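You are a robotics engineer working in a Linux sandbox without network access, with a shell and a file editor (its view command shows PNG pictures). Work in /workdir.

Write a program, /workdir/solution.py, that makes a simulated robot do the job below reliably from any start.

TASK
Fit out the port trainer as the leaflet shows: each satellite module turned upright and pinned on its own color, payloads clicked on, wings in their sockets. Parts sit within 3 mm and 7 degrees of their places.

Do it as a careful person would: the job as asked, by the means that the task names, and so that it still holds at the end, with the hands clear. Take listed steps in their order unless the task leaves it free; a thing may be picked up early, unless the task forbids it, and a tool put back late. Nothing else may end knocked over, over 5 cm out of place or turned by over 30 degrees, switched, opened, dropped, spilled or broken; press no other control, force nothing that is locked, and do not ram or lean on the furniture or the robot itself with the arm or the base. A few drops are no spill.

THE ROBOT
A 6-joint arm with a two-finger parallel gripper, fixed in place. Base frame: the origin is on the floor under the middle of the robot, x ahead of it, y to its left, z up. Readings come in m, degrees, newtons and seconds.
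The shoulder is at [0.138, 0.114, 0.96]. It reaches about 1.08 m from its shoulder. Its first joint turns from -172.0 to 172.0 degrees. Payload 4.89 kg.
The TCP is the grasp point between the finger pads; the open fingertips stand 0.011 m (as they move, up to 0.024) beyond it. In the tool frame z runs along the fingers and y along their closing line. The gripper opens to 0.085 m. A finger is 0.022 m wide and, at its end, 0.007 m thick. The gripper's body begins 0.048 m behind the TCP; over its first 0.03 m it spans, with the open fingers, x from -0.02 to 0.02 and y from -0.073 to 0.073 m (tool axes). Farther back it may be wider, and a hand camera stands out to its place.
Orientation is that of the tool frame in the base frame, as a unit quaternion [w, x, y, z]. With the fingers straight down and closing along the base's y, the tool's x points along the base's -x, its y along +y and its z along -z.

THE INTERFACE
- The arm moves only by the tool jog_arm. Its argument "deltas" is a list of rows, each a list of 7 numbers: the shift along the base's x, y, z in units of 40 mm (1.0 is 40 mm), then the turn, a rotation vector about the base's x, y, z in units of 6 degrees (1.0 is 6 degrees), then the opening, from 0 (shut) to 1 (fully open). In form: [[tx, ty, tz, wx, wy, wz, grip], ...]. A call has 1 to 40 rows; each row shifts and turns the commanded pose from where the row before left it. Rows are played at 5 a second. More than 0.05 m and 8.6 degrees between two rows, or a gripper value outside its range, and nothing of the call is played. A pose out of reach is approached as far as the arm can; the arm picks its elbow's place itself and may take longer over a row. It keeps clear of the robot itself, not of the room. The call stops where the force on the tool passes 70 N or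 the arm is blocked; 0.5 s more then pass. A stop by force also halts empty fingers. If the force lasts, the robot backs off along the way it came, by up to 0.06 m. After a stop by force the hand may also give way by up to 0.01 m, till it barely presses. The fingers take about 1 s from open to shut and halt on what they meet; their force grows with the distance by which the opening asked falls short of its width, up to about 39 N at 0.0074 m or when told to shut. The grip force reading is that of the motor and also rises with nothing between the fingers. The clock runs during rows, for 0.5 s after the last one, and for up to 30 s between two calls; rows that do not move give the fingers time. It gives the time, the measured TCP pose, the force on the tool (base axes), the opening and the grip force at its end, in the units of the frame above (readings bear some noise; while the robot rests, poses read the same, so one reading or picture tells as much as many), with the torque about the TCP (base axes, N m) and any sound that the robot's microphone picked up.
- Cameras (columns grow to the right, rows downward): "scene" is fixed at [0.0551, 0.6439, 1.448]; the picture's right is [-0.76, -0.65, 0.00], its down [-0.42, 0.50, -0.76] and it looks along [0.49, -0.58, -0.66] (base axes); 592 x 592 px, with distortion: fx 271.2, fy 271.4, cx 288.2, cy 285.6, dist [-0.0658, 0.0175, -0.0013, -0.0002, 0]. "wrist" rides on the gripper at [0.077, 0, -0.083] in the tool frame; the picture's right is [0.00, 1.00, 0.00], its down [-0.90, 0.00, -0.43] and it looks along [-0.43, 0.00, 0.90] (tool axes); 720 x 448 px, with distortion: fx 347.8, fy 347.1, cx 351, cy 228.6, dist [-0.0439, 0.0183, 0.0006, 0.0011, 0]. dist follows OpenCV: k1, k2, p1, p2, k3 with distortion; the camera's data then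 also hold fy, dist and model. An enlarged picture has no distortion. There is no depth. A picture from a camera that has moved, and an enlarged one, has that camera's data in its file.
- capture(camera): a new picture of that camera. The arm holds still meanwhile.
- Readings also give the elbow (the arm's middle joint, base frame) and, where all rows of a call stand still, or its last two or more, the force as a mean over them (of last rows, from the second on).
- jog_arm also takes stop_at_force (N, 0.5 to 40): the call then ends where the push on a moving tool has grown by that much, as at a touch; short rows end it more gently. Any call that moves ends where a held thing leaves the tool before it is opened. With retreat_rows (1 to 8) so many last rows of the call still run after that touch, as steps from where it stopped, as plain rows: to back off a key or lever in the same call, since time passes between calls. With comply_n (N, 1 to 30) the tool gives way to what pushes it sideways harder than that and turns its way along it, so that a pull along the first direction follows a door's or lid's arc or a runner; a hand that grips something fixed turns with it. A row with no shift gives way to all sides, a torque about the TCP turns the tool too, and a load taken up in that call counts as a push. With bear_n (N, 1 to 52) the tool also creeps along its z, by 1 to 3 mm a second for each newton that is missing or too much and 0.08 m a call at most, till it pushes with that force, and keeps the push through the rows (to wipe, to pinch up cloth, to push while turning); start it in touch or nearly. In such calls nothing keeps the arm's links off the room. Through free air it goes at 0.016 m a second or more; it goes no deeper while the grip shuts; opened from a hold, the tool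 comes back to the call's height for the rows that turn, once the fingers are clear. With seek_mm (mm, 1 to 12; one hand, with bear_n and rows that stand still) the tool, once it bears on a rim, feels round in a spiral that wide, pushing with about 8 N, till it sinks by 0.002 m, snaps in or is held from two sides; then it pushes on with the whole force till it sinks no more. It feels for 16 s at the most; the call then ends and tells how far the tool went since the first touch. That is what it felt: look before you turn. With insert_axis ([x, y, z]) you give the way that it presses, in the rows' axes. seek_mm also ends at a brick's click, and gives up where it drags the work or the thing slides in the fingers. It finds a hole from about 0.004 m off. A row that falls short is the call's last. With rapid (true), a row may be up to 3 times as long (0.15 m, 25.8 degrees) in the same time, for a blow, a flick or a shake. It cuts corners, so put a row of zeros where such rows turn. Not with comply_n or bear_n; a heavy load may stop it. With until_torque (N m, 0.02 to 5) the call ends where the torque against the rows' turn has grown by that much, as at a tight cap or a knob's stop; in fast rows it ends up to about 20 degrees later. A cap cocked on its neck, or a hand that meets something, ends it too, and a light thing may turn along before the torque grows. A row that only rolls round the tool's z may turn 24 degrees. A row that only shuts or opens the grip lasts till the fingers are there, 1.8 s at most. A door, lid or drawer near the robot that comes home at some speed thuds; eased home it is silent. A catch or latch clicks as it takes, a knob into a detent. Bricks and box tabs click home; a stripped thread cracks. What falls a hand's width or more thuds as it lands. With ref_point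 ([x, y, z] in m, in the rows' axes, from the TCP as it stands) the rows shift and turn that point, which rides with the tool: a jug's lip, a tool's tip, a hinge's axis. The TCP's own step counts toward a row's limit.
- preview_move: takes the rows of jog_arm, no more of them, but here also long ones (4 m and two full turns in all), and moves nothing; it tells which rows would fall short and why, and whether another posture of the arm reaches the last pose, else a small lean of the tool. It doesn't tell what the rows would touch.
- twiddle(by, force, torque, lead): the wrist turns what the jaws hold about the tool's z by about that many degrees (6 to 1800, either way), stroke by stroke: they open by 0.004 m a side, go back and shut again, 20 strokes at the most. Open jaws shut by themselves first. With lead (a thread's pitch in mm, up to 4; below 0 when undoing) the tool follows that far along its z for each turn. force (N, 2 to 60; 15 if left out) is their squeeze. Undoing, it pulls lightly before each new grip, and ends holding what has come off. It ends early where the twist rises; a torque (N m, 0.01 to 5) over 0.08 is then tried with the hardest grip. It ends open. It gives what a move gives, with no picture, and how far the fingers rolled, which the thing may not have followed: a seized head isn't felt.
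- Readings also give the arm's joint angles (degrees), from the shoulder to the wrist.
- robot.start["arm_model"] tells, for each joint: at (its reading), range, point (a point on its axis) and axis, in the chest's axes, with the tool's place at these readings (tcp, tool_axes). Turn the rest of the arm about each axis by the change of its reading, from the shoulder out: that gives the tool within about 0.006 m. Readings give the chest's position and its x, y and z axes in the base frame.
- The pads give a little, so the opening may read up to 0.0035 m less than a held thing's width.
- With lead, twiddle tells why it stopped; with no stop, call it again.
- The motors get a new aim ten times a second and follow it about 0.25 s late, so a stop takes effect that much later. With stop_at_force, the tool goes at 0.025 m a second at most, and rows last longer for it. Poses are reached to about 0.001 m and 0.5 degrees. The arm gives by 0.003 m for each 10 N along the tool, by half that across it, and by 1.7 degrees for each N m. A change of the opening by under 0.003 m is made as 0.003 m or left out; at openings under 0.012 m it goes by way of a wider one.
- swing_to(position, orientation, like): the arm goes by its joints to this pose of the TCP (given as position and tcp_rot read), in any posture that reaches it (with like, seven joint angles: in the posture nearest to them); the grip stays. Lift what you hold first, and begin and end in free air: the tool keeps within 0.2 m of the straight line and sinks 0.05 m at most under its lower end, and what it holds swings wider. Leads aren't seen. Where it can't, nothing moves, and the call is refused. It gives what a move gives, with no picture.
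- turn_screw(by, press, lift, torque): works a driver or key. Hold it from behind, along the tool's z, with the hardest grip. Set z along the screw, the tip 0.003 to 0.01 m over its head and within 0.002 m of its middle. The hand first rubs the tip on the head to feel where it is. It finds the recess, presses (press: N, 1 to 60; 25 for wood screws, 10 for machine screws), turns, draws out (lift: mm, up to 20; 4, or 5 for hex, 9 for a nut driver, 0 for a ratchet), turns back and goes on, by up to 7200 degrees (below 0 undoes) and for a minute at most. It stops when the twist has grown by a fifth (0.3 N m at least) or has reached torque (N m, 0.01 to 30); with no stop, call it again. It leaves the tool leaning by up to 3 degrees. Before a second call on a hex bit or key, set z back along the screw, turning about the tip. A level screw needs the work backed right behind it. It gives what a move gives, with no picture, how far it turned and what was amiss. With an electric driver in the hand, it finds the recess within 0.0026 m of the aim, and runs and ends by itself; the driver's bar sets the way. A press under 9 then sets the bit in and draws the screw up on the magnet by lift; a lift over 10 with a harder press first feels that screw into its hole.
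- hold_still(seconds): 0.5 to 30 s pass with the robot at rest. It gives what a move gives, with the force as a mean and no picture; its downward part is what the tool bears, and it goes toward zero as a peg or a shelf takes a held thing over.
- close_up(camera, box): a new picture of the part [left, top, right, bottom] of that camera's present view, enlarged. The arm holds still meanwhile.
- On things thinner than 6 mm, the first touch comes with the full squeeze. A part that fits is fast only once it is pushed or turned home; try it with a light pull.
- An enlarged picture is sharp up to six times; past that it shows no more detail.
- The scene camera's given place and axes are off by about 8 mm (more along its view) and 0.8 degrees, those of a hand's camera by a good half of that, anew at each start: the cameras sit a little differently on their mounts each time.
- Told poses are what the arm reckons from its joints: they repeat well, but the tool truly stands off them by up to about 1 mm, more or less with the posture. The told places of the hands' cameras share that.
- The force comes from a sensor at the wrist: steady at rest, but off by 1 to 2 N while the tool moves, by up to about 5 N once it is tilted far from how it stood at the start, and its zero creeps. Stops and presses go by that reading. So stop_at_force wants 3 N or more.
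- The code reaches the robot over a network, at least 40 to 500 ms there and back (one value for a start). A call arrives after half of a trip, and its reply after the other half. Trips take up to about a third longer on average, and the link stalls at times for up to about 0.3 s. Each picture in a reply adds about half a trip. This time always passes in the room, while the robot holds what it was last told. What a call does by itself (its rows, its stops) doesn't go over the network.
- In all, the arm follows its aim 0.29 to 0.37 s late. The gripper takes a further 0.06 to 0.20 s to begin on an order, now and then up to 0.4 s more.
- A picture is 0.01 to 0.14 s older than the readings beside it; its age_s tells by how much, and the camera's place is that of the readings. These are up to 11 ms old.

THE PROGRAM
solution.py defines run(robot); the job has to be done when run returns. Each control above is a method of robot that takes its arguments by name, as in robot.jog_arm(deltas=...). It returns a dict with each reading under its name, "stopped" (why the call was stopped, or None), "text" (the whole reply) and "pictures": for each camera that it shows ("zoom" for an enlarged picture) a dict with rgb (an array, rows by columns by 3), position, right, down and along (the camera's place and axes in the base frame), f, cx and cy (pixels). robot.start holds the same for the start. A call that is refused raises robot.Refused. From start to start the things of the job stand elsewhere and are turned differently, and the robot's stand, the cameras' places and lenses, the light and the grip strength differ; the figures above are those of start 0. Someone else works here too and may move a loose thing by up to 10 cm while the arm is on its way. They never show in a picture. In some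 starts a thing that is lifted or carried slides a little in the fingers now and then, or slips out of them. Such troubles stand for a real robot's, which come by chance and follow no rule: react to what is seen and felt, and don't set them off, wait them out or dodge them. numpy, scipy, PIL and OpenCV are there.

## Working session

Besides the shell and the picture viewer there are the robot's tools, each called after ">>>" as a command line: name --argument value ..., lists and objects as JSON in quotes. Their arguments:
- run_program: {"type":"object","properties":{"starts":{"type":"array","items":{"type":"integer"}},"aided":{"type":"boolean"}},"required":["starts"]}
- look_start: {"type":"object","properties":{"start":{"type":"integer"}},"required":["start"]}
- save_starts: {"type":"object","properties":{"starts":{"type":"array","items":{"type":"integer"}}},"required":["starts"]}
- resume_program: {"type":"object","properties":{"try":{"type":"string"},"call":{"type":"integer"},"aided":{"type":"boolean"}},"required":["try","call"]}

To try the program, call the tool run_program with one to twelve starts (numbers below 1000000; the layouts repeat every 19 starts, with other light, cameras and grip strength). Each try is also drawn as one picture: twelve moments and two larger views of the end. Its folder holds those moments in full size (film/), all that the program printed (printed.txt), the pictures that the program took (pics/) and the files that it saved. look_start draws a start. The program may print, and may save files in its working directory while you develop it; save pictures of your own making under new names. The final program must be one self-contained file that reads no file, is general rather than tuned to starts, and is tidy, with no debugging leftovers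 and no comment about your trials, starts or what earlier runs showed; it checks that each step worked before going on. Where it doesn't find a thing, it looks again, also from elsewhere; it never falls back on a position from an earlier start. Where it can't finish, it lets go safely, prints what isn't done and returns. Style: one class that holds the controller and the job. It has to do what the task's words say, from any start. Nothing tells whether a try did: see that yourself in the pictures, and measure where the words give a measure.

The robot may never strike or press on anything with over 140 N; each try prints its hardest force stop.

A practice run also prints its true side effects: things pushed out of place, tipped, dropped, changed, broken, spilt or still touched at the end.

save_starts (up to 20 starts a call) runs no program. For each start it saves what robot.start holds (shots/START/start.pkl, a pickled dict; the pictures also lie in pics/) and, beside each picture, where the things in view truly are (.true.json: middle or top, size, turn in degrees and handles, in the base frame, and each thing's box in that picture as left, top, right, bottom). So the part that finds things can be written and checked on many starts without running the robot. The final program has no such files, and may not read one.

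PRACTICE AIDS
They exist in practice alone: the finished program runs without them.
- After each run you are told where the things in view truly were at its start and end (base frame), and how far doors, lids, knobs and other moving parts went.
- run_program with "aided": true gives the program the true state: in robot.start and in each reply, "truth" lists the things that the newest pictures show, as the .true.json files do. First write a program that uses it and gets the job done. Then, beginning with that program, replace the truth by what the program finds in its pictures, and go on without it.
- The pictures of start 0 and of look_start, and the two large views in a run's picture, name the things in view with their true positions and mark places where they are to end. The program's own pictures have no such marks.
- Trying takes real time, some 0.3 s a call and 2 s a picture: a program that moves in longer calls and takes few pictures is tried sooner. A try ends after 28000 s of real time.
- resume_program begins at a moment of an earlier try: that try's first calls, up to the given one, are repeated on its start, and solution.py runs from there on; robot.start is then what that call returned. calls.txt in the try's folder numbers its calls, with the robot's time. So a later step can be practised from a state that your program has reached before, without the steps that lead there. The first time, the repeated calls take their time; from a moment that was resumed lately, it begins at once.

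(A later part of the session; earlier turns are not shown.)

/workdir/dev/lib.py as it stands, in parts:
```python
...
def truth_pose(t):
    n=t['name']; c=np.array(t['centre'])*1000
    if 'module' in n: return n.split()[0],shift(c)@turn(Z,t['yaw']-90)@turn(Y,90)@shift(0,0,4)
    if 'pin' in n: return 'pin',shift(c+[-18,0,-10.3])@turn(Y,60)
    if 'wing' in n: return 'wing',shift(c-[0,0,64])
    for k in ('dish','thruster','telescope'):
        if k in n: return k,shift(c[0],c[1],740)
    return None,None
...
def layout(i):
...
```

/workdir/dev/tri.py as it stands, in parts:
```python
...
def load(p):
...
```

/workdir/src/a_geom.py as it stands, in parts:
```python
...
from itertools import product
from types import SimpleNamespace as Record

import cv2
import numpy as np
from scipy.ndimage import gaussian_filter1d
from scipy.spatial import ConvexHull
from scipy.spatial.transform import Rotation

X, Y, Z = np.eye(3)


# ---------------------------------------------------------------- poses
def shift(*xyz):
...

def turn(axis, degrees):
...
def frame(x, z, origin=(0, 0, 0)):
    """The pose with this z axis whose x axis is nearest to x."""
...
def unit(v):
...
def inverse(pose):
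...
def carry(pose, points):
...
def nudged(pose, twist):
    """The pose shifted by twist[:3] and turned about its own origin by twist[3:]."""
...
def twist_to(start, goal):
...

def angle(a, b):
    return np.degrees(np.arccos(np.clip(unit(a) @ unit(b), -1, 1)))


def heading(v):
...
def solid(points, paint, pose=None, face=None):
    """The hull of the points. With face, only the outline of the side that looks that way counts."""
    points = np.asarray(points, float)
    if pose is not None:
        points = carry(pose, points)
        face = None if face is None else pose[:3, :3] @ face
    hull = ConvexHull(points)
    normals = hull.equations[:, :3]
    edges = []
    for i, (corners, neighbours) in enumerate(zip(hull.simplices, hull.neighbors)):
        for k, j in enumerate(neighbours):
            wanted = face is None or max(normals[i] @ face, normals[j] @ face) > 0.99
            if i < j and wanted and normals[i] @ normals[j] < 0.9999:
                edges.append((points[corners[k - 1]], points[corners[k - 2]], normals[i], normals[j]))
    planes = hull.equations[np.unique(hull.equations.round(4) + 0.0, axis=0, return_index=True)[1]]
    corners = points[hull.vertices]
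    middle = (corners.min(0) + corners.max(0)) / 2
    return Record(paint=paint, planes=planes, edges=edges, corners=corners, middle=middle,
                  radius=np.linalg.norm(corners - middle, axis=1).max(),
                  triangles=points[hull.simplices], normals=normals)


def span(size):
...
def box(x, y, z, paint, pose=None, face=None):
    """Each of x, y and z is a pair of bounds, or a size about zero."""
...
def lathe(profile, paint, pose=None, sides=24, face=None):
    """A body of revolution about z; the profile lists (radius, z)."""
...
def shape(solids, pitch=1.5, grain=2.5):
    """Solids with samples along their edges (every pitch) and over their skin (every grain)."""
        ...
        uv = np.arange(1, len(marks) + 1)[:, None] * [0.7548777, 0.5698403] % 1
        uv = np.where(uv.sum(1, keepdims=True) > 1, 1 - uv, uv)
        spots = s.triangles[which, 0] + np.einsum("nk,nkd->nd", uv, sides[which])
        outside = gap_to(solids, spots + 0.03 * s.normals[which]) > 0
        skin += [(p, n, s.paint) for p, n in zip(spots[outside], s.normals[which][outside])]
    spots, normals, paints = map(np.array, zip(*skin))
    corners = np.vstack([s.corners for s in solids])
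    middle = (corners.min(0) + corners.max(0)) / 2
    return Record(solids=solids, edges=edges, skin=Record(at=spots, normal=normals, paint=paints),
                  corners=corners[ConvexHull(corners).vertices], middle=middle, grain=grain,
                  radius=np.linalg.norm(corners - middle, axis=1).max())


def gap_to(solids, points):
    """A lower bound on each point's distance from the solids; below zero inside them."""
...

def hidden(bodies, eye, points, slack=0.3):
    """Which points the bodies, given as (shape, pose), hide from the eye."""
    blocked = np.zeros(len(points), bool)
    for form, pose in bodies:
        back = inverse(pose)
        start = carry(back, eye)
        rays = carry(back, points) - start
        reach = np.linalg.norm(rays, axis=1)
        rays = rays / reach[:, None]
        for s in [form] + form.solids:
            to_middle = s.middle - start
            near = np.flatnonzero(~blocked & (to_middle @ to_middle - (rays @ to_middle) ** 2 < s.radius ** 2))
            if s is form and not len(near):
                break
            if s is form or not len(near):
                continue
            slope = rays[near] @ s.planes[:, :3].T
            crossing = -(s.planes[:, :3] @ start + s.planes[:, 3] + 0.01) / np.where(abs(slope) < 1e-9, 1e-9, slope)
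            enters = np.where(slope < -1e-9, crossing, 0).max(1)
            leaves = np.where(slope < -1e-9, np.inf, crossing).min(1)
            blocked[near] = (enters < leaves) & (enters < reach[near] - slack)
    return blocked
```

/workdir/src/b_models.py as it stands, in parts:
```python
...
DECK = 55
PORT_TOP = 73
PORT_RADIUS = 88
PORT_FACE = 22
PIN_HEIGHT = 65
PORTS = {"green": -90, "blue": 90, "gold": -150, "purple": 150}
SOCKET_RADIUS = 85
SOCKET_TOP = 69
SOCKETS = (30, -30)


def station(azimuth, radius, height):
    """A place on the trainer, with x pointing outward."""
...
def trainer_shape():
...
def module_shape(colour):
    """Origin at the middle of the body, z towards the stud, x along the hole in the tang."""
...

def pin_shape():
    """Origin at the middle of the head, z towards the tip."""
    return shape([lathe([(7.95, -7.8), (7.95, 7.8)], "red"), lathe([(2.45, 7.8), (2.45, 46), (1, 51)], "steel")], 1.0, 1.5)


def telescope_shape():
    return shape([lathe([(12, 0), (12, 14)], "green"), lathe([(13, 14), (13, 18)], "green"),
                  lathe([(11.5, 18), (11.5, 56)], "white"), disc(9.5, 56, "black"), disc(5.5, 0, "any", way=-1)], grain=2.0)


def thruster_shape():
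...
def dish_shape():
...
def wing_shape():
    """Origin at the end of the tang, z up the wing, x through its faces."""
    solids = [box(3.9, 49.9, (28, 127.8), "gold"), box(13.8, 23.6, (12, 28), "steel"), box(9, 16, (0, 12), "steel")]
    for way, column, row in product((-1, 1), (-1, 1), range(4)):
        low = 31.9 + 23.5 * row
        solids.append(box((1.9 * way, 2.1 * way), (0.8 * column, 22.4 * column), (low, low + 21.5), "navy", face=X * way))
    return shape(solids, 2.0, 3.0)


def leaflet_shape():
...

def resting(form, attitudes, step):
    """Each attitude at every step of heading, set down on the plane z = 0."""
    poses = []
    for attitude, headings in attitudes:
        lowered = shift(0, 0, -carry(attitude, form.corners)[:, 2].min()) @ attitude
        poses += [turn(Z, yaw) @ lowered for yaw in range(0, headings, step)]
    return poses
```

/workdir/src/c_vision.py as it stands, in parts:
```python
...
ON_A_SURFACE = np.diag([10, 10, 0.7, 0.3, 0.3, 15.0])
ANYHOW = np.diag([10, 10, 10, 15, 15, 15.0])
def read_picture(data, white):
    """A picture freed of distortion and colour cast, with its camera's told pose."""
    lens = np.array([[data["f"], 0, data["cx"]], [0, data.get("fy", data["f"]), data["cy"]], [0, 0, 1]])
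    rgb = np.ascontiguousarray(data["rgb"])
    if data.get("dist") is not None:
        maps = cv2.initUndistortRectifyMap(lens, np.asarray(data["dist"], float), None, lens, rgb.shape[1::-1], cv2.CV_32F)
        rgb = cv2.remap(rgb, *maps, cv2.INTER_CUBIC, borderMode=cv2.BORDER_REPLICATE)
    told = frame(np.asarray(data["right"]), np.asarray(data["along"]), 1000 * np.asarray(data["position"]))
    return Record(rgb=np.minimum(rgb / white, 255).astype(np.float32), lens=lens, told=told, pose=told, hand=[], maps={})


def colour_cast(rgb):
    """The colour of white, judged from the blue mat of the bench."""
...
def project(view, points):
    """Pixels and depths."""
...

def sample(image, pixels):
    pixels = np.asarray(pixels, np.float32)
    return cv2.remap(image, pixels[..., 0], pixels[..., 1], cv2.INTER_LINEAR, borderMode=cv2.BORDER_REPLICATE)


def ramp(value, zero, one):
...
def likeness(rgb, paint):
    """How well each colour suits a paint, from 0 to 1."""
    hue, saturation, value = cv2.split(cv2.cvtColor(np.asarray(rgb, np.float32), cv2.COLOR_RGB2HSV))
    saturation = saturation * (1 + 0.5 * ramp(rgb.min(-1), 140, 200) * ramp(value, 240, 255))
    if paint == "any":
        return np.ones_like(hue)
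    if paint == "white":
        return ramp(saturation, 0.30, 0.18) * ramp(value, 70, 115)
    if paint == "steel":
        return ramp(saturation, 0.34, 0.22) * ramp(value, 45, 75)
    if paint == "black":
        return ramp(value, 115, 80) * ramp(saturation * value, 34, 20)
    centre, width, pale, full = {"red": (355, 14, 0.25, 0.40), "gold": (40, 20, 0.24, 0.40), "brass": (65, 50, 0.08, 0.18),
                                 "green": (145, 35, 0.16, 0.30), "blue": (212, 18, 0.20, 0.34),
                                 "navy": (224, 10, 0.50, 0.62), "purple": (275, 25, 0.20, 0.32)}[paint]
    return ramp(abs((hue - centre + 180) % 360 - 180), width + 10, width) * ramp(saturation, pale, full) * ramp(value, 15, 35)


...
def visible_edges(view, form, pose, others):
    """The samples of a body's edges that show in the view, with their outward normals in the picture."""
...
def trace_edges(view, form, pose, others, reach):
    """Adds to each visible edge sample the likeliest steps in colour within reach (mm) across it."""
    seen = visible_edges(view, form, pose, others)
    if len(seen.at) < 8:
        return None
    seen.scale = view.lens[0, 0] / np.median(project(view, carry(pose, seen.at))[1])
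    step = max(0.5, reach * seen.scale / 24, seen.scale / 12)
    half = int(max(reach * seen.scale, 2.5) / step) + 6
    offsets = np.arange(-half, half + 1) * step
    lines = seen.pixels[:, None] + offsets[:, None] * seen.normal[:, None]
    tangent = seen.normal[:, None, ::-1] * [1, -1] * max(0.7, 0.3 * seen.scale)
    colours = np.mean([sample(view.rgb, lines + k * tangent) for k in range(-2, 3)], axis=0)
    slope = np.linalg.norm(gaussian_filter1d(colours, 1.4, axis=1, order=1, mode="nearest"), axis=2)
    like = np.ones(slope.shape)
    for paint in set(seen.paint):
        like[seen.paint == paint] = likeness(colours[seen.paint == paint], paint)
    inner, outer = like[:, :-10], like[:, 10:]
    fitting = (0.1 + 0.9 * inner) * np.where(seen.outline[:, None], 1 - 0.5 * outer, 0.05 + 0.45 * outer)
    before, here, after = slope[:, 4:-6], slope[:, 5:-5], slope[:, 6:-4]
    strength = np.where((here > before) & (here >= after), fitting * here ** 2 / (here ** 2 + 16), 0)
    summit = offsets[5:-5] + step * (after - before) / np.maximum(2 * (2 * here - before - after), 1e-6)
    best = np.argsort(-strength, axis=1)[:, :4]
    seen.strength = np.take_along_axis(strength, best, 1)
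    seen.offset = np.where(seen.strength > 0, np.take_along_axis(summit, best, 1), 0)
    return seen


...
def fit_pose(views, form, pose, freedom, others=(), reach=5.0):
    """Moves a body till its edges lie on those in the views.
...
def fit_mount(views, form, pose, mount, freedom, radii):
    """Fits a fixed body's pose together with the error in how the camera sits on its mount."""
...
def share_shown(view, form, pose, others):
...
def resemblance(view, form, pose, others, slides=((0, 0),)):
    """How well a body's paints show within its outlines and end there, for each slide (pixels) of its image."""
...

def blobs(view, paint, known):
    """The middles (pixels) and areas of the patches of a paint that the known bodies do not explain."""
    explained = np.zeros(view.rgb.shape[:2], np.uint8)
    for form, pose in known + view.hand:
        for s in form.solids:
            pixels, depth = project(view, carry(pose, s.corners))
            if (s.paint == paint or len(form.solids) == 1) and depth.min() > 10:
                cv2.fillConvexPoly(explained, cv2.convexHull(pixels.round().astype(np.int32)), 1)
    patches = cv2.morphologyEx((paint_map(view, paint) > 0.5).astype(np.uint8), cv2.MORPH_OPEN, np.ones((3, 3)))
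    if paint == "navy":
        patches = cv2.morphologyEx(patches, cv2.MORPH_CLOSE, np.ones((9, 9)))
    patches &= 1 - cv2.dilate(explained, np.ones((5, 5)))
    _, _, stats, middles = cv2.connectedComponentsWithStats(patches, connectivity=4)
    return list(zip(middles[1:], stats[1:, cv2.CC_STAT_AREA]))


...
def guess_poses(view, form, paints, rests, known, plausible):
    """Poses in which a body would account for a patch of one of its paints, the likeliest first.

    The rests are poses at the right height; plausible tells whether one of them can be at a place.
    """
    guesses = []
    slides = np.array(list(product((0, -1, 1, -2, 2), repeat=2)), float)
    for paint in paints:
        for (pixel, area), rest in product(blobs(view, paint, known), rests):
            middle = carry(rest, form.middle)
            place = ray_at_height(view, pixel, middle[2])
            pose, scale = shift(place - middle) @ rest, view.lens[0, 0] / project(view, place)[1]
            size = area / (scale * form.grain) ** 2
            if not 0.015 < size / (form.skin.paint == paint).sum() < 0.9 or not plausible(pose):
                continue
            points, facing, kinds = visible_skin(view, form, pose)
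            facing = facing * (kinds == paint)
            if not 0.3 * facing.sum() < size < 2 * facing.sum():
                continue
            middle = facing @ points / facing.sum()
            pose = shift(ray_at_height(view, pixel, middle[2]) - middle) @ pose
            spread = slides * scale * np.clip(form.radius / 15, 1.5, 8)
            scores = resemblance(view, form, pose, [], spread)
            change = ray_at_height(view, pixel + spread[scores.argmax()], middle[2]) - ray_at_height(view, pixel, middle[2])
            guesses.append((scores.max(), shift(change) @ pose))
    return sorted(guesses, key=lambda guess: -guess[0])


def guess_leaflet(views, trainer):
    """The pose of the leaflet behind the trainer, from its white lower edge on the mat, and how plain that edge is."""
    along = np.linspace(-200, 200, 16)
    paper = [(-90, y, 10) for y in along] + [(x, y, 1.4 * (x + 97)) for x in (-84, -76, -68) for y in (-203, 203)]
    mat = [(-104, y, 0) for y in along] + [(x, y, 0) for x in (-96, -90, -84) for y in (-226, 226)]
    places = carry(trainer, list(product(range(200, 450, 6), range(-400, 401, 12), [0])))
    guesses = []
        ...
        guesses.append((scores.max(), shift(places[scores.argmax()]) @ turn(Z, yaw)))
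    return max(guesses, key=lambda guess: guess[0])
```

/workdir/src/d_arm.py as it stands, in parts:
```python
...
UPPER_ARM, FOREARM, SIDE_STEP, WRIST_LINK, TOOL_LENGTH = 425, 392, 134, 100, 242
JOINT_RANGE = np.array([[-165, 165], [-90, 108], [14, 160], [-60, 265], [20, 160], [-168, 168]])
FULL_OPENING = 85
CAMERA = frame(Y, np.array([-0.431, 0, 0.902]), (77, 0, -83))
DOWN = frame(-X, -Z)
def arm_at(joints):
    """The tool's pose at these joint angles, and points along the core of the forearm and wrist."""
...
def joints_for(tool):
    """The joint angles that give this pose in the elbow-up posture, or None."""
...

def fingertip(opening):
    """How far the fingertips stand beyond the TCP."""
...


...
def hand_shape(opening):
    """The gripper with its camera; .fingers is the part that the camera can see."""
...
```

View /workdir/pics/m1.png

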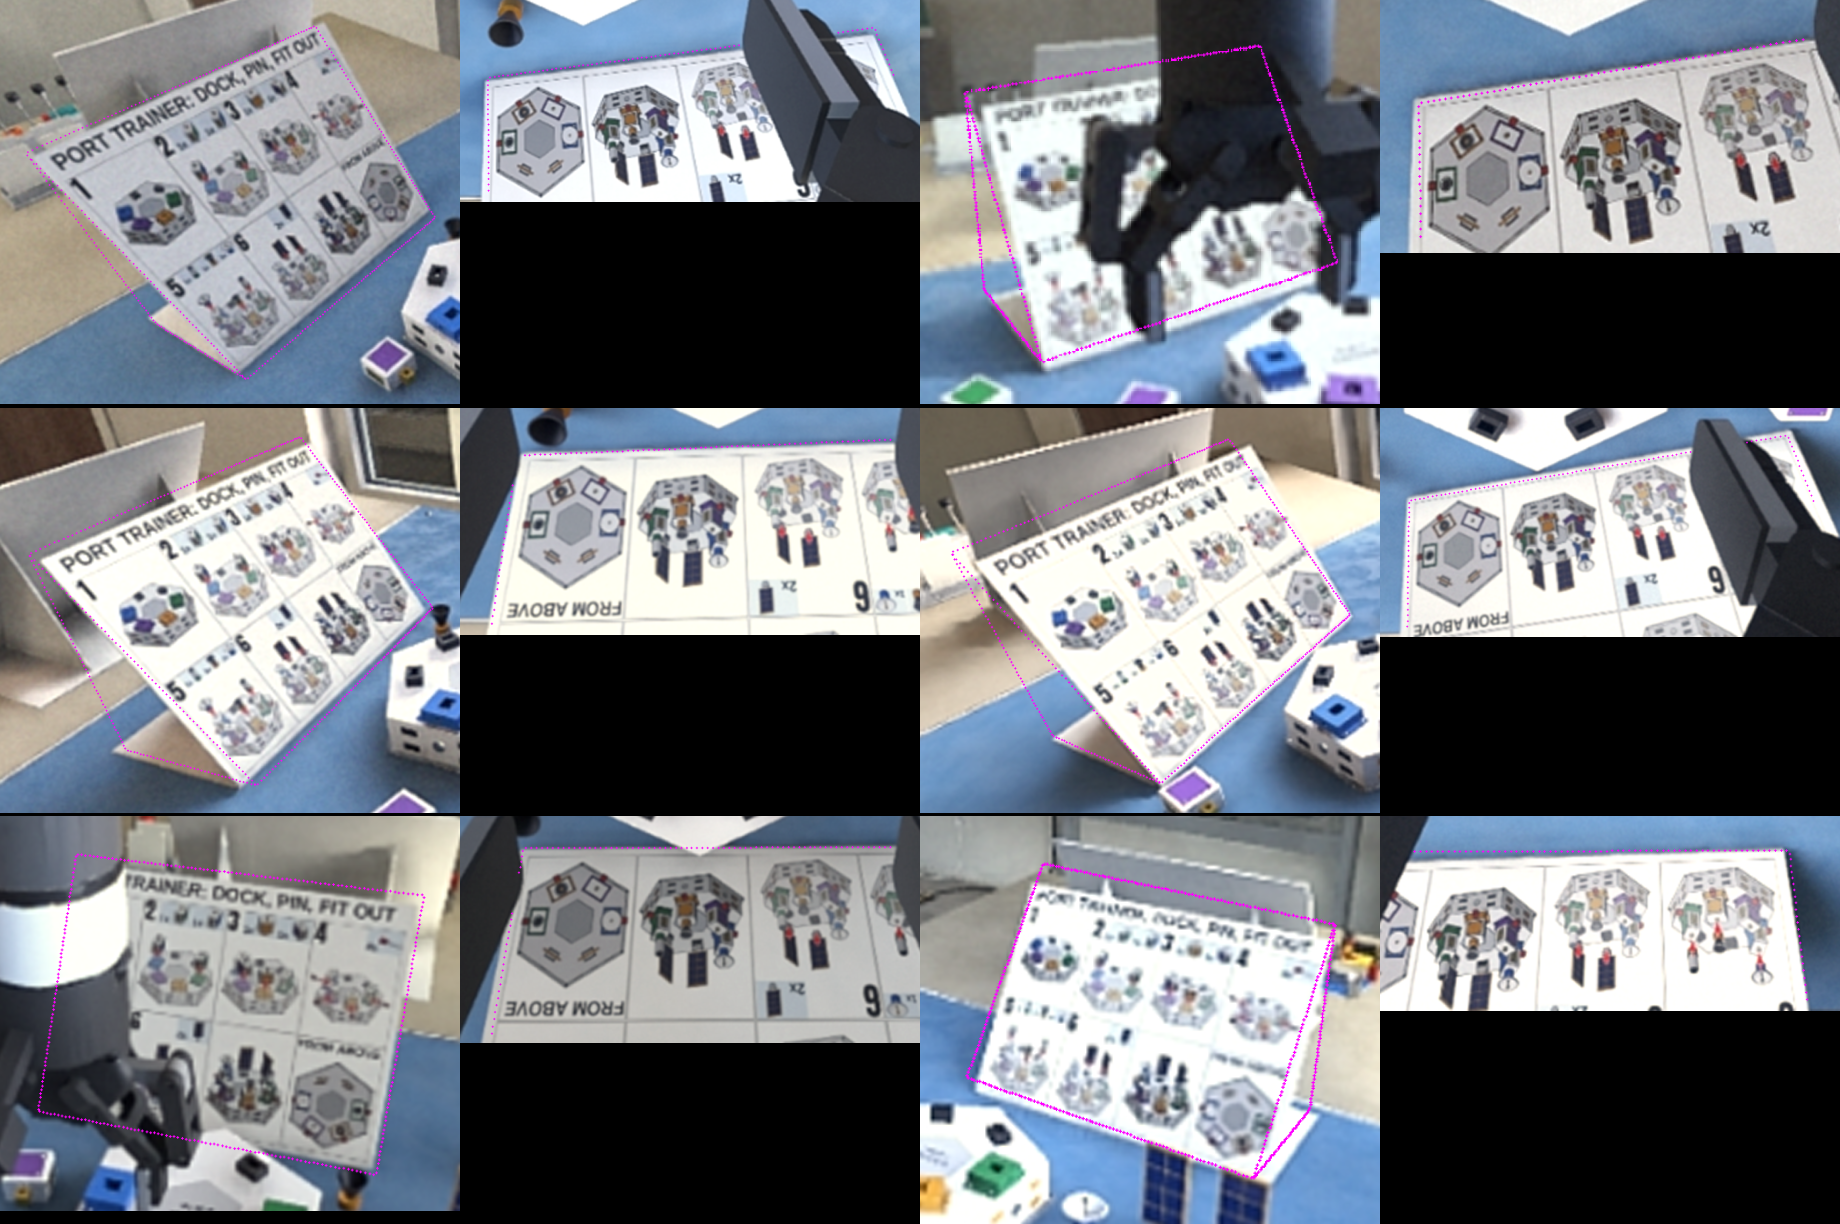

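```bash
cd /workdir && df -h . | tail -1 && export OMP_NUM_THREADS=1 OPENBLAS_NUM_THREADS=1 && python - <<'EOF'
import pickle,numpy as np
for i in range(0,39,3):
    s=pickle.load(open(f'shots/{i}/start.pkl','rb'))
    print(i,s['chest position'],s['position'],s['pictures']['scene']['position'],s['joint angles'])
print(s.keys()); print([ (j['range']) for j in s['arm_model']['joints']] if isinstance(s['arm_model'],dict) and 'joints' in s['arm_model'] else s['arm_model'])
EOF
tail -c 900 runs/006_start35/calls.txt
```

```text
/dev/vda        252G  1.6G   80G   2% /
0 [0.0001, 0.0001, 0.9598] [0.4808, -0.1263, 1.0455] [0.0551 0.6439 1.448 ] [-34.4, -8.4, 0.0, 112.2, 103.8, 90.0, -34.4]
3 [-0.0001, 0.0, 0.9599] [0.3005, 0.3978, 1.0462] [0.4009 0.6447 1.4458] [42.1, -4.7, 0.0, 108.8, 104.1, 90.0, 42.0]
6 [0.0001, -0.0001, 0.9601] [0.3882, -0.3413, 1.0916] [ 0.058  -0.4978  1.4485] [-62.5, -4.7, 0.0, 102.0, 97.3, 90.1, -62.7]
9 [0.0001, 0.0001, 0.9602] [0.4465, -0.1044, 1.0483] [0.4025 0.4942 1.2865] [-34.6, -14.5, 0.0, 116.4, 102.0, 90.0, -34.6]
12 [-0.0001, 0.0001, 0.9601] [0.4171, -0.1372, 1.0761] [0.2257 0.4947 1.4478] [-41.6, -18.0, 0.0, 114.7, 96.8, 90.0, -41.6]
15 [-0.0, -0.0001, 0.9599] [0.2956, 0.3179, 1.0975] [0.4007 0.4964 1.285 ] [33.7, -16.3, 0.0, 110.4, 94.2, 90.0, 33.7]
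18 [0.0, 0.0, 0.9601] [0.3535, 0.2761, 1.0706] [0.4021 0.495  1.2858] [23.8, -14.7, 0.0, 113.3, 98.6, 90.0, 23.8]
21 [-0.0, 0.0, 0.9599] [0.3363, -0.3098, 1.1067] [0.4031 0.6419 1.289 ] [-67.0, -13.4, 0.0, 107.0, 93.7, 90.1, -67.1]
24 [-0.0002, -0.0001, 0.9599] [0.5531, -0.0916, 1.1116] [0.4049 0.4951 1.287 ] [-26.0, -1.0, 0.0, 95.6, 94.6, 90.0, -25.9]
27 [0.0002, 0.0, 0.9601] [0.409, -0.2393, 1.0966] [0.2247 0.495  1.4469] [-52.9, -12.1, 0.0, 107.5, 95.5, 90.0, -52.9]
30 [-0.0001, 0.0, 0.96] [0.6078, -0.0698, 1.0965] [0.059  0.4958 1.2917] [-21.3, 6.2, 0.0, 90.2, 96.5, 90.0, -21.3]
33 [-0.0, 0.0, 0.96] [0.5012, 0.2993, 1.0495] [ 0.2261 -0.4931  1.2898] [19.6, 4.7, 0.0, 98.9, 103.6, 90.0, 19.6]
36 [0.0001, -0.0, 0.96] [0.3891, 0.293, 1.0766] [0.4017 0.6444 1.4462] [24.0, -9.1, 0.0, 108.1, 98.9, 90.0, 24.0]
dict_keys(['stopped', 'text', 'clock', 'position', 'tcp_rot', 'contact_force', 'moment', 'gripper_width', 'gripper_force', 'joint angles', 'elbow', 'chest position', 'chest axes', 'pictures', 'arm_model'])
{'at': [24.0, -9.11, 0.0, 108.07, 98.94, 90.02, 24.01], 'range': [[-170.0, 170.0], [-95.0, 112.0], [0.0, 0.0], [2.0, 164.0], [-66.0, 273.0], [-170.0, 170.0], [-175.0, 175.0]], 'point': [[0.06, 0.0, 0.0], [0.0039, 0.1261, 0.0], [0.0039, 0.1261, 0.0], [-0.0043, -0.021, 0.4196], [0.3494, 0.1365, 0.3586], [0.2978, 0.2525, 0.3586], [0.3891, 0.2932, 0.2586]], 'axis': [[0.0, 0.0, 1.0], [-0.4067, 0.9135, 0.0], [0.0, 0.0, 0.0], [-0.4067, 0.9135, 0.0], [0.4067, -0.9135, 0.0], [-0.9135, -0.4067, 0.0003], [-0.0001, -0.0004, -1.0]], 'slides': [False, False, False, False, False, False, False], 'tcp': [0.3891, 0.2931, 0.1165], 'tool_axes': [[-1.0, 0.0001, 0.0001], [0.0001, 1.0, -0.0004], [-0.0001, -0.0004, -1.0]]}
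1 8.4 s jog_arm
2 8.7 s capture
3 12.3 s jog_arm
4 12.6 s capture
5 16.1 s jog_arm
6 16.4 s capture
7 19.9 s jog_arm
8 20.2 s capture
9 23.8 s jog_arm
10 24.1 s capture
11 26.9 s jog_arm
12 27.1 s capture
13 29.6 s jog_arm
14 29.9 s capture
15 33.2 s jog_arm
16 33.5 s capture
17 36.5 s jog_arm
18 36.8 s capture
```

```bash
cd /workdir && python - <<'EOF'
s=open('src/a_geom.py').read()
s=s.replace('''    return Record(paint=paint, planes=planes, edges=edges, corners=corners, middle=middle,
''','''    return Record(paint=paint, planes=planes, edges=edges, corners=corners, middle=middle, flat=face is not None,
''')
s=s.replace('''    return Record(solids=solids, edges=edges, skin=Record(at=spots, normal=normals, paint=paints),
                  corners=corners[ConvexHull(corners).vertices], middle=middle, grain=grain,
                  radius=np.linalg.norm(corners - middle, axis=1).max())
''','''    return Record(solids=solids, bulk=[s for s in solids if not s.flat], edges=edges, grain=grain,
                  skin=Record(at=spots, normal=normals, paint=paints), corners=corners[ConvexHull(corners).vertices],
                  middle=middle, radius=np.linalg.norm(corners - middle, axis=1).max())
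''')
s=s.replace('''def angle(a, b):''','''def line(start, goal, pace, swing=8.0):
    """Poses from start (left out) to goal, at most pace mm and swing degrees apart."""
    twist = twist_to(start, goal)
    count = int(max(norm(twist[:3]) / pace, norm(twist[3:]) / swing)) + 1
    return [nudged(start, twist * k / count) for k in range(1, count + 1)]


def distance(a, b):
    return norm(a[:3, 3] - b[:3, 3])


def angle(a, b):''')
s=s.replace('import numpy as np\n','import numpy as np\nfrom numpy.linalg import norm\n').replace('np.linalg.norm','norm')
open('src/a_geom.py','w').write(s)

s=open('src/b_models.py').read()
a=s.index('def pin_shape'); b=s.index('def telescope_shape')
s=s[:a]+'''def pin_shape():
    """Origin at the middle of the head, z away from the tip."""
    return shape([lathe([(7.95, -7.8), (7.95, 7.8)], "red"), lathe([(2.45, -7.8), (2.45, -46), (1, -51)], "steel")], 1.0, 1.5)


'''+s[b:]
s=s.replace('box(3.9, 49.9, (28, 127.8), "gold")','box(3.9, 49.9, (28, 127.8), "gold steel navy")')
a=s.index('def resting')
s=s[:a]+'''def pin_rack_shape(length):
    """Origin on the bench under the middle of the row of heads, x towards the tips."""
    return shape([box((10.5, 45), length + 46, (0, 14.5), "steel")], 5.0, 10.0)


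def wing_rack_shape(length):
    sockets = [box(22, 29, (4, 18), "steel", shift(0, y, 0)) for y in span(length)]
    return shape([box(36, length + 54, (0, 4), "steel")] + sockets, 5.0, 10.0)


def resting(form, tilt, headings, height=0.0):
    """Poses with the z axis tilted by so much from the vertical and the lowest point at this height."""
    lowered = shift(0, 0, height - carry(turn(Y, tilt), form.corners)[:, 2].min()) @ turn(Y, tilt)
    return [turn(Z, yaw) @ lowered for yaw in headings]
'''
s=s.replace('''def resting(form, tilt, headings, height=0.0):
    """Poses with the z axis tilted by so much from the vertical and the lowest point at this height."""
    lowered = shift(0, 0, height - carry(turn(Y, tilt), form.corners)[:, 2].min()) @ turn(Y, tilt)
    return [turn(Z, yaw) @ lowered for yaw in headings]
''','''def resting(form, tilt, roll=0, height=0.0, headings=range(0, 360, 15)):
    """Poses with the z axis tilted by so much from the vertical and the lowest point at this height."""
    attitude = turn(Y, tilt) @ turn(Z, roll)
    lowered = shift(0, 0, height - carry(attitude, form.corners)[:, 2].min()) @ attitude
    return [turn(Z, yaw) @ lowered for yaw in headings]
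''')
open('src/b_models.py','w').write(s)

s=open('src/c_vision.py').read().replace('np.linalg.norm','norm')
s=s.replace('''    """How well each colour suits a paint, from 0 to 1."""
''','''    """How well each colour suits a paint, or a blend of several, from 0 to 1."""
    if " " in paint:
        return np.minimum(sum(likeness(rgb, one) for one in paint.split()), 1)
''')
s=s.replace('''def blobs(view''','''def agreement(views, form, pose, others):
    """The resemblance over all views, each counting by how much of the body it shows."""
    shares = [(view, share_shown(view, form, pose, others)) for view in views]
    total = sum(share * resemblance(view, form, pose, others)[0] for view, share in shares if share > 0.15)
    return total / max(sum(share for _, share in shares if share > 0.15), 0.6)


def best_fit(views, form, starts, freedom, others, keep=3, reach=5.0):
    """Fits a body from the most promising starting poses; returns the best score and its pose."""
    if len(starts) > keep:
        starts = sorted(starts, key=lambda pose: -agreement(views, form, pose, others))[:keep]
    fits = [fit_pose(views, form, pose, freedom, others, reach) for pose in starts]
    scored = [(agreement(views, form, pose, others) * np.sqrt(matched), pose) for pose, matched in fits]
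    return max(scored, key=first, default=(0.0, None))


def blobs(view''')
s=s.replace('key=lambda guess: -guess[0])','key=first, reverse=True)').replace('key=lambda guess: guess[0])','key=first)')
open('src/c_vision.py','w').write(s)
s=open('src/a_geom.py').read()
s=s.replace('from types import','from operator import itemgetter\nfrom types import').replace('X, Y, Z = np.eye(3)\n','X, Y, Z = np.eye(3)\nfirst = itemgetter(0)\n')
open('src/a_geom.py','w').write(s)
EOF
git init -q 2>/dev/null; mv src/e_job.py dev/old_survey.py
cat > src/e_parts.py <<'EOF'


# ---------------------------------------------------------------- the parts, and how to hold them

LEANS = range(-165, 181, 15)
HALF_TURNS = [turn(Z, 0), turn(Z, 180)]
ANY_TURN = [turn(Z, roll) for roll in range(0, 360, 15)]


def grip(width, height, depth, lean, fitting, risk=0.0, side=0, spare=14, aside=0.0):
    """A hold across a part's width, with the tool leaning from the part's z axis.

    The fingertips reach depth beyond the point at this height on the axis. With a negative lean the camera is on
    the side of the part's leading end. Risk is the cost of carrying by this hold, and fitting that of inserting by it.
    """
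    tool = shift(0, 0, height) @ turn(Z, side) @ turn(Y, lean) @ DOWN @ shift(aside, 0, depth - fingertip(width))
    return Record(tool=tool, width=width, opening=round(width + spare), fitting=fitting, risk=risk, lean=lean)


def lean_cost(lean):
    """Inserting goes best with the tool nearly along the way in and the camera looking at the gap."""
    return (lean / 60) ** 2 + 1.5 * ramp(lean, 10, 40) if abs(lean) <= 75 else np.inf


def new_part(name, form, paints, rests, turns, grips, seat, depth, press, host=None):
    """Seat is the part's place on its host (or the trainer); it goes in along its -z by depth, pressed so hard (N)."""
    return Record(name=name, form=form, paints=paints, rests=rests, turns=turns, grips=grips, seat=seat, depth=depth,
                  press=press, host=host, pose=None, last_seen=None, clues=[], fitted=False, given_up=False)


def module(colour):
    form = module_shape(colour)
    grips = [grip(width, 0, depth, lean, lean_cost(lean), risk, side) for lean in LEANS
             for width, side in ((50.5, 0), (34.5, 90)) for depth, risk in ((9, 0), (4, 1))]
    return new_part(colour + " module", form, [colour], resting(form, 90) + resting(form, 90, 90), HALF_TURNS, grips,
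                    station(PORTS[colour], PORT_RADIUS, PORT_TOP + 25), 16, 12)


def pin(colour, form):
    grips = [grip(16, 0, 5.2, lean * way, 0 if way > 0 else np.inf, abs(lean - 100) / 20, spare=6, aside=2 * way)
             for lean in (90, 100, 105) for way in (1, -1)]
    seat = station(PORTS[colour], PORT_RADIUS + PORT_FACE + 7.8, PIN_HEIGHT) @ turn(Y, 90)
    return new_part(colour + " pin", form, ["red"], resting(form, 120) + resting(form, 90) + resting(form, 82),
                    ANY_TURN, grips, seat, 43, 12)


def payload(name, form, paints, tilts, holds, host):
    rests = [pose for tilt in tilts for pose in resting(form, tilt, headings=range(0, 360 if tilt % 180 else 1, 15))]
    grips = [grip(width, height, depth, lean, lean_cost(lean), risk) for lean in LEANS for width, height, depth, risk in holds]
    return new_part(name, form, paints, rests, ANY_TURN, grips, shift(0, 0, 25), 8, 27, host)


def wing(name, azimuth, form):
    grips = [grip(50, 110, 12, lean, lean_cost(lean)) for lean in range(-60, 61, 15)]
    for lean in (-90, -75, -60, -45, 45, 60, 75, 90):
        corner_through_plate = (4.4 - 10.3 * np.cos(np.radians(lean))) / abs(np.sin(np.radians(lean)))
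        grips.append(grip(50, 42, corner_through_plate, lean, lean_cost(lean), 3))
    rests = resting(form, 0, height=6, headings=range(-90, 90, 15)) + resting(form, 92.9)
    return new_part(name, form, ["navy"], rests, HALF_TURNS, grips, station(azimuth, SOCKET_RADIUS, SOCKET_TOP - 12), 12, 25)


def kit():
    """The parts, each group and the groups themselves in the order of the leaflet."""
    green, blue, gold, purple = map(module, PORTS)
    pin_form, wing_form = pin_shape(), wing_shape()
    payloads = [payload("telescope", telescope_shape(), ["green", "white"], (0, 90, 180), [(23, 40, 12, 0), (23, 36, 4, 1)], green),
                payload("thruster", thruster_shape(), ["gold", "black"], (0, 83.2, 180), [(34, 41, 14, 0), (34, 40, 8, 1)], gold),
                payload("dish", dish_shape(), ["white"], (0, 67.6, 152.4), [(50, 32, 14, 0), (50, 32, 7, 1)], blue)]
    return Record(modules=[green, blue, gold, purple], pins=[pin(colour, pin_form) for colour in PORTS], payloads=payloads,
                  wings=[wing(name, azimuth, wing_form) for name, azimuth in zip(("left wing", "right wing"), SOCKETS)])
EOF
```

```text
(no output)
```

```bash
cd /workdir && sed -i 's/grip(16, 0, 5.2, lean \* way, 0 if way > 0 else np.inf, abs(lean - 100) \/ 20, spare=6, aside=2 \* way)/grip(16, 0, 5, lean * way, 0 if way > 0 else np.inf, abs(lean - 100) \/ 20, spare=6, aside=3.5 * way)/' src/e_parts.py && cat > src/f_job.py <<'EOF'


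# ---------------------------------------------------------------- the job

BENCH_HEIGHT = 740
TALLEST_LOOSE_PART = 56
HOVER = 12
SURE = 0.5
IN_THE_FINGERS = np.diag([4, 1, 4, 0.7, 6, 0.7])
IN_A_SEAT = np.diag([1, 1, 1, 1, 1, 2.0])
SLIGHTLY = np.diag([1, 1, 1, 0.05, 0.05, 0.1])


class Fitter:
    """Fits out the port trainer. A step that does not work raises RuntimeError and is tried afresh."""

    def __init__(self, robot):
        self.robot = robot
        self.kit = kit()
        self.parts = self.kit.modules + self.kit.pins + self.kit.payloads + self.kit.wings
        self.trainer = Record(form=trainer_shape(), pose=None)
        self.furniture = []
        self.bench = BENCH_HEIGHT
        self.mount = np.eye(4)
        self.white = None
        self.held = None
        self.opening = FULL_OPENING
        self.note(robot.start)

    # ------------------------------------------------------------ moving

    def note(self, reply):
        w, x, y, z = reply["tcp_rot"]
        self.tool = shift(1000 * np.array(reply["position"]))
        self.tool[:3, :3] = Rotation.from_quat([x, y, z, w]).as_matrix()
        self.joints = np.delete(reply["joint angles"], 2)
        self.width = 1000 * reply["gripper_width"]

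    def play(self, poses, **options):
        """Goes through the poses, starting from the measured one; tells whether the last was reached."""
        steps = [twist_to(a, b) / [40, 40, 40, 6, 6, 6] for a, b in zip([self.tool] + poses, poses)]
        rows = [[*step.tolist(), self.opening / FULL_OPENING] for step in steps]
        for start in range(0, len(rows), 40):
            reply = self.robot.jog_arm(deltas=rows[start:start + 40], **options)
            self.note(reply)
            if self.held and self.width < 1.5:
                part, self.held = self.held.part, None
                self.lose(part, self.tool)
                raise RuntimeError(f"the {part.name} slipped out of the fingers")
            if reply["stopped"]:
                return False
        return True

    def glide(self, goal, pace=20):
        if not self.play(line(self.tool, goal, pace)):
            raise RuntimeError("the arm was stopped")

    def feel(self, goal, force, pace=1.0):
        return self.play(line(self.tool, goal, pace), stop_at_force=force)

    def set_fingers(self, opening):
        self.opening = opening
        self.play([self.tool] * 3)

    def travel(self, goal):
        poses = self.route(goal)
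        if poses is None or not self.play(poses):
            raise RuntimeError("the way is not clear")

    def rise(self):
        """Draws the hand up, or else back along its fingers, till it is clear of what is on the bench."""
        for way in (Z, unit(Z - self.tool[:3, 2]), -self.tool[:3, 2]):
            least, goal = min(self.clearance(self.tool), 2) - 0.5, self.tool
            for _ in range(25):
                if self.clearance(goal, floor=TALLEST_LOOSE_PART) > 12:
                    return self.play(line(self.tool, goal, 12))
                goal = shift(8 * way) @ goal
                if self.clearance(goal) < least:
                    break
        return self.feel(shift(40 * Z) @ self.tool, 15, 4)

    # ------------------------------------------------------------ keeping clear

    def bodies(self, *but):
        things = [thing for thing in [self.trainer] + self.parts if not any(thing is other for other in but)]
        return self.furniture + [(thing.form, thing.pose) for thing in things if thing.pose is not None]

    def clearance(self, tool, opening=None, bodies=None, floor=0.0):
        """The least gap between the arm and its surroundings; with no opening given, for the hand as it is now."""
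        joints = joints_for(tool)
        if joints is None:
            return -np.inf
        hand, core = hand_shape(opening or round(max(self.opening, self.width))), arm_at(joints)[1]
        load = carry(self.held.at, self.held.part.form.corners) if self.held and not opening else np.empty((0, 3))
        points = np.vstack([carry(tool, hand.probes), core, carry(tool, load)])
        margins = np.concatenate([hand.allowance, np.full(len(core), ARM_RADIUS), np.zeros(len(load))])
        gap = (points[:, 2] - margins).min() - self.bench - floor + 1
        if self.trainer.pose is not None:
            gap = min(gap, (carry(inverse(self.trainer.pose), points)[:, 1] - margins).min() - WINDOW)
        for form, pose in self.bodies() if bodies is None else bodies:
            gap = min(gap, gap_within(form, pose, points, margins, min(gap, 30)))
        return gap

    def route(self, goal):
        """Poses that lead to the goal in a low arch, well clear of everything on the way."""
        start, pace = self.tool, 30 if self.held else 42
        room = []
        for end in (start, goal):
            least, height = min(self.clearance(end), 3) - 0.5, 0
            while height < 320 and self.clearance(shift(0, 0, height + 10) @ end) > least:
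                height += 10
            room.append([h for h in (0, 20, 40, 70, 110, 160, 230, 320) if h <= height])
        for margin in (20, 8):
            for (up, down), arc in product(sorted(product(*room), key=sum), (0, 1)):
                a, b = shift(0, 0, up) @ start, shift(0, 0, down) @ goal
                span_over = sweep(a, b, arc, pace, self.joints)
                needs = [min(margin, 2 + 0.2 * min(distance(pose, start), distance(pose, goal))) for pose in span_over]
                if span_over and all(self.clearance(pose, floor=TALLEST_LOOSE_PART) > need for pose, need in zip(span_over, needs)):
                    return line(start, a, 25) + [a] + span_over[1::2] + [b] + line(b, goal, 20)
        return None

    # ------------------------------------------------------------ looking

    def capture(self, around=None):
        """A picture from the hand's camera, enlarged around these points if any are given."""
        if around is None:
            data = self.robot.capture(camera="wrist")["pictures"]["wrist"]
        else:
            whole = read_picture(self.robot.start["pictures"]["wrist"], self.white)
            whole.pose = self.tool @ CAMERA @ self.mount
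            data = self.robot.close_up(camera="wrist", box=box_around(whole, around))["pictures"]["zoom"]
        view = read_picture(data, colour_cast(data["rgb"]) if self.white is None else self.white)
        view.pose = view.told @ self.mount
        view.hand = [(hand_shape(round(self.width)).fingers, self.tool)]
        return view

    def look(self, target, reach, yaw=0, tilt=0):
        """A picture of a point from about this far, with the tool turned and tilted about so."""
        for turned, tilted, nearer in sorted(product((0, -20, 20, -45, 45, -90, 90), (0, 10, -10, 20, -20, 32, 45), (0, 60, -60)),
                                             key=lambda change: abs(np.array(change)) @ [0.5, 1, 0.3]):
            attitude = turn(Z, yaw + turned) @ turn(Y, -tilt - tilted) @ DOWN
            tool = shift(target - carry(attitude @ CAMERA, (reach - nearer) * Z)) @ attitude
            if self.clearance(tool, FULL_OPENING, floor=TALLEST_LOOSE_PART) > 25:
                self.travel(tool)
                if self.opening != FULL_OPENING:
                    self.set_fingers(FULL_OPENING)
                return self.capture()
        raise RuntimeError("there is no place to look from")

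    def on_bench(self, pose):
        x, y, _ = carry(inverse(self.trainer.pose), pose[:3, 3])
        return -260 < x < 420 and abs(y) < 660

    def find_trainer(self):
        form = self.trainer.form
        rests = resting(form, 0, height=self.bench, headings=range(0, 360, 10))

        def guess(view):
            found = guess_poses(view, form, ("purple", "green", "gold"), rests, [], lambda pose: 300 < pose[0, 3] < 1100)
            return max(((agreement([view], form, pose, []), pose) for _, pose in found[:5]), key=first, default=(0, None))

        start = [read_picture(data, colour_cast(data["rgb"])) for data in self.robot.start["pictures"].values()]
        places = [pose[:3, 3] for score, pose in sorted(map(guess, start), key=first, reverse=True) if score > 0.4]
        self.glide(shift(0, 0, max(self.bench + 330 - self.tool[2, 3], 0)) @ self.tool)
        for place in places + [np.array([700, y, self.bench]) for y in (0, 300, -300)]:
            view = self.look(place + DECK * Z, 400)
            score, pose = guess(view)
            log('trainer', score, pose is not None and pose[:3, 3])  #DEV
            if score > SURE:
                pose = fit_pose([view], form, pose, ANYHOW, reach=12)[0]
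                self.trainer.pose, self.white = frame(pose[:3, 0], Z, pose[:3, 3]), view.white
                return view
        raise RuntimeError("the port trainer is not in sight")

    def survey(self):
        """Finds the trainer, calibrates the hand's camera on it, and finds the leaflet, the parts and their racks."""
        views = [self.find_trainer()]
        deck = carry(self.trainer.pose, DECK * Z)
        views.append(self.look(deck, 260, 0, 25))
        leaflet = leaflet_shape()
        self.furniture = [(leaflet, guess_leaflet(views, self.trainer.pose)[1])]
        views += [self.look(deck, 270, yaw, tilt) for yaw, tilt in ((-80, 15), (0, -15), (80, 15))]
        self.trainer.pose, self.mount = fit_mount(views, self.trainer.form, self.trainer.pose, self.mount,
                                                  ANYHOW[[0, 1, 2, 5]], (10, 7, 5, 3, 1.8, 1, 0.7, 0.7))
        self.bench = self.trainer.pose[2, 3]
        pose = guess_leaflet(views, self.trainer.pose)[1]
        self.furniture = [(leaflet, fit_pose(views, leaflet, pose, ON_A_SURFACE, self.bodies()[1:], 8)[0])]
        log('cal', self.trainer.pose[:3, 3], twist_to(np.eye(4), self.mount), 'leaflet', twist_to(self.trainer.pose, self.furniture[0][1]))  #DEV
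        views = views[:1] + [self.look(carry(self.trainer.pose, (30, y, 0)), 430) for y in (450, 250, -230, -400)]
        for part in self.parts:
            part.clues = list(views)
        self.identify(views)
        for group, rack in ((self.kit.pins, pin_rack_shape), (self.kit.wings, wing_rack_shape)):
            found = [part for part in group if part.pose is not None]
            poses = sorted((part.pose for part in found), key=lambda pose: -pose[1, 3])
            for part, pose in zip(found, poses):
                part.pose = pose
            if poses:
                middle = (poses[0] + poses[-1])[:2, 3] / 2
                self.furniture.append((rack(distance(poses[0], poses[-1])), frame(self.trainer.pose[:3, 0], Z, (*middle, self.bench))))
        show('survey', views[1:], self.bodies())  #DEV

    def lose(self, part, pose):
        part.pose, part.last_seen, part.clues, part.fitted = None, pose[:3, 3], [], False

    def missing(self):
        return [part for part in self.parts if part.pose is None and not (self.held and self.held.part is part)]

    def free(self, part, pose, bodies):
        """Whether a part at this pose would keep out of the bodies."""
        points = carry(pose, part.form.skin.at[::5])
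        return all(gap_within(form, place, points, np.zeros(len(points)), 0) > -3.5 for form, place in bodies)

    def spot(self, part, views):
        """The likeliest resting pose of a missing part that these views suggest, judged by all its clues."""
        others = self.bodies()
        rests = [shift(0, 0, self.bench + level) @ rest for level in (0, DECK) for rest in part.rests]

        def plausible(pose):
            on_deck = carry(pose, part.form.corners)[:, 2].min() > self.bench + DECK / 2
            return self.on_bench(pose) and on_deck == (norm((pose - self.trainer.pose)[:2, 3]) < 125)

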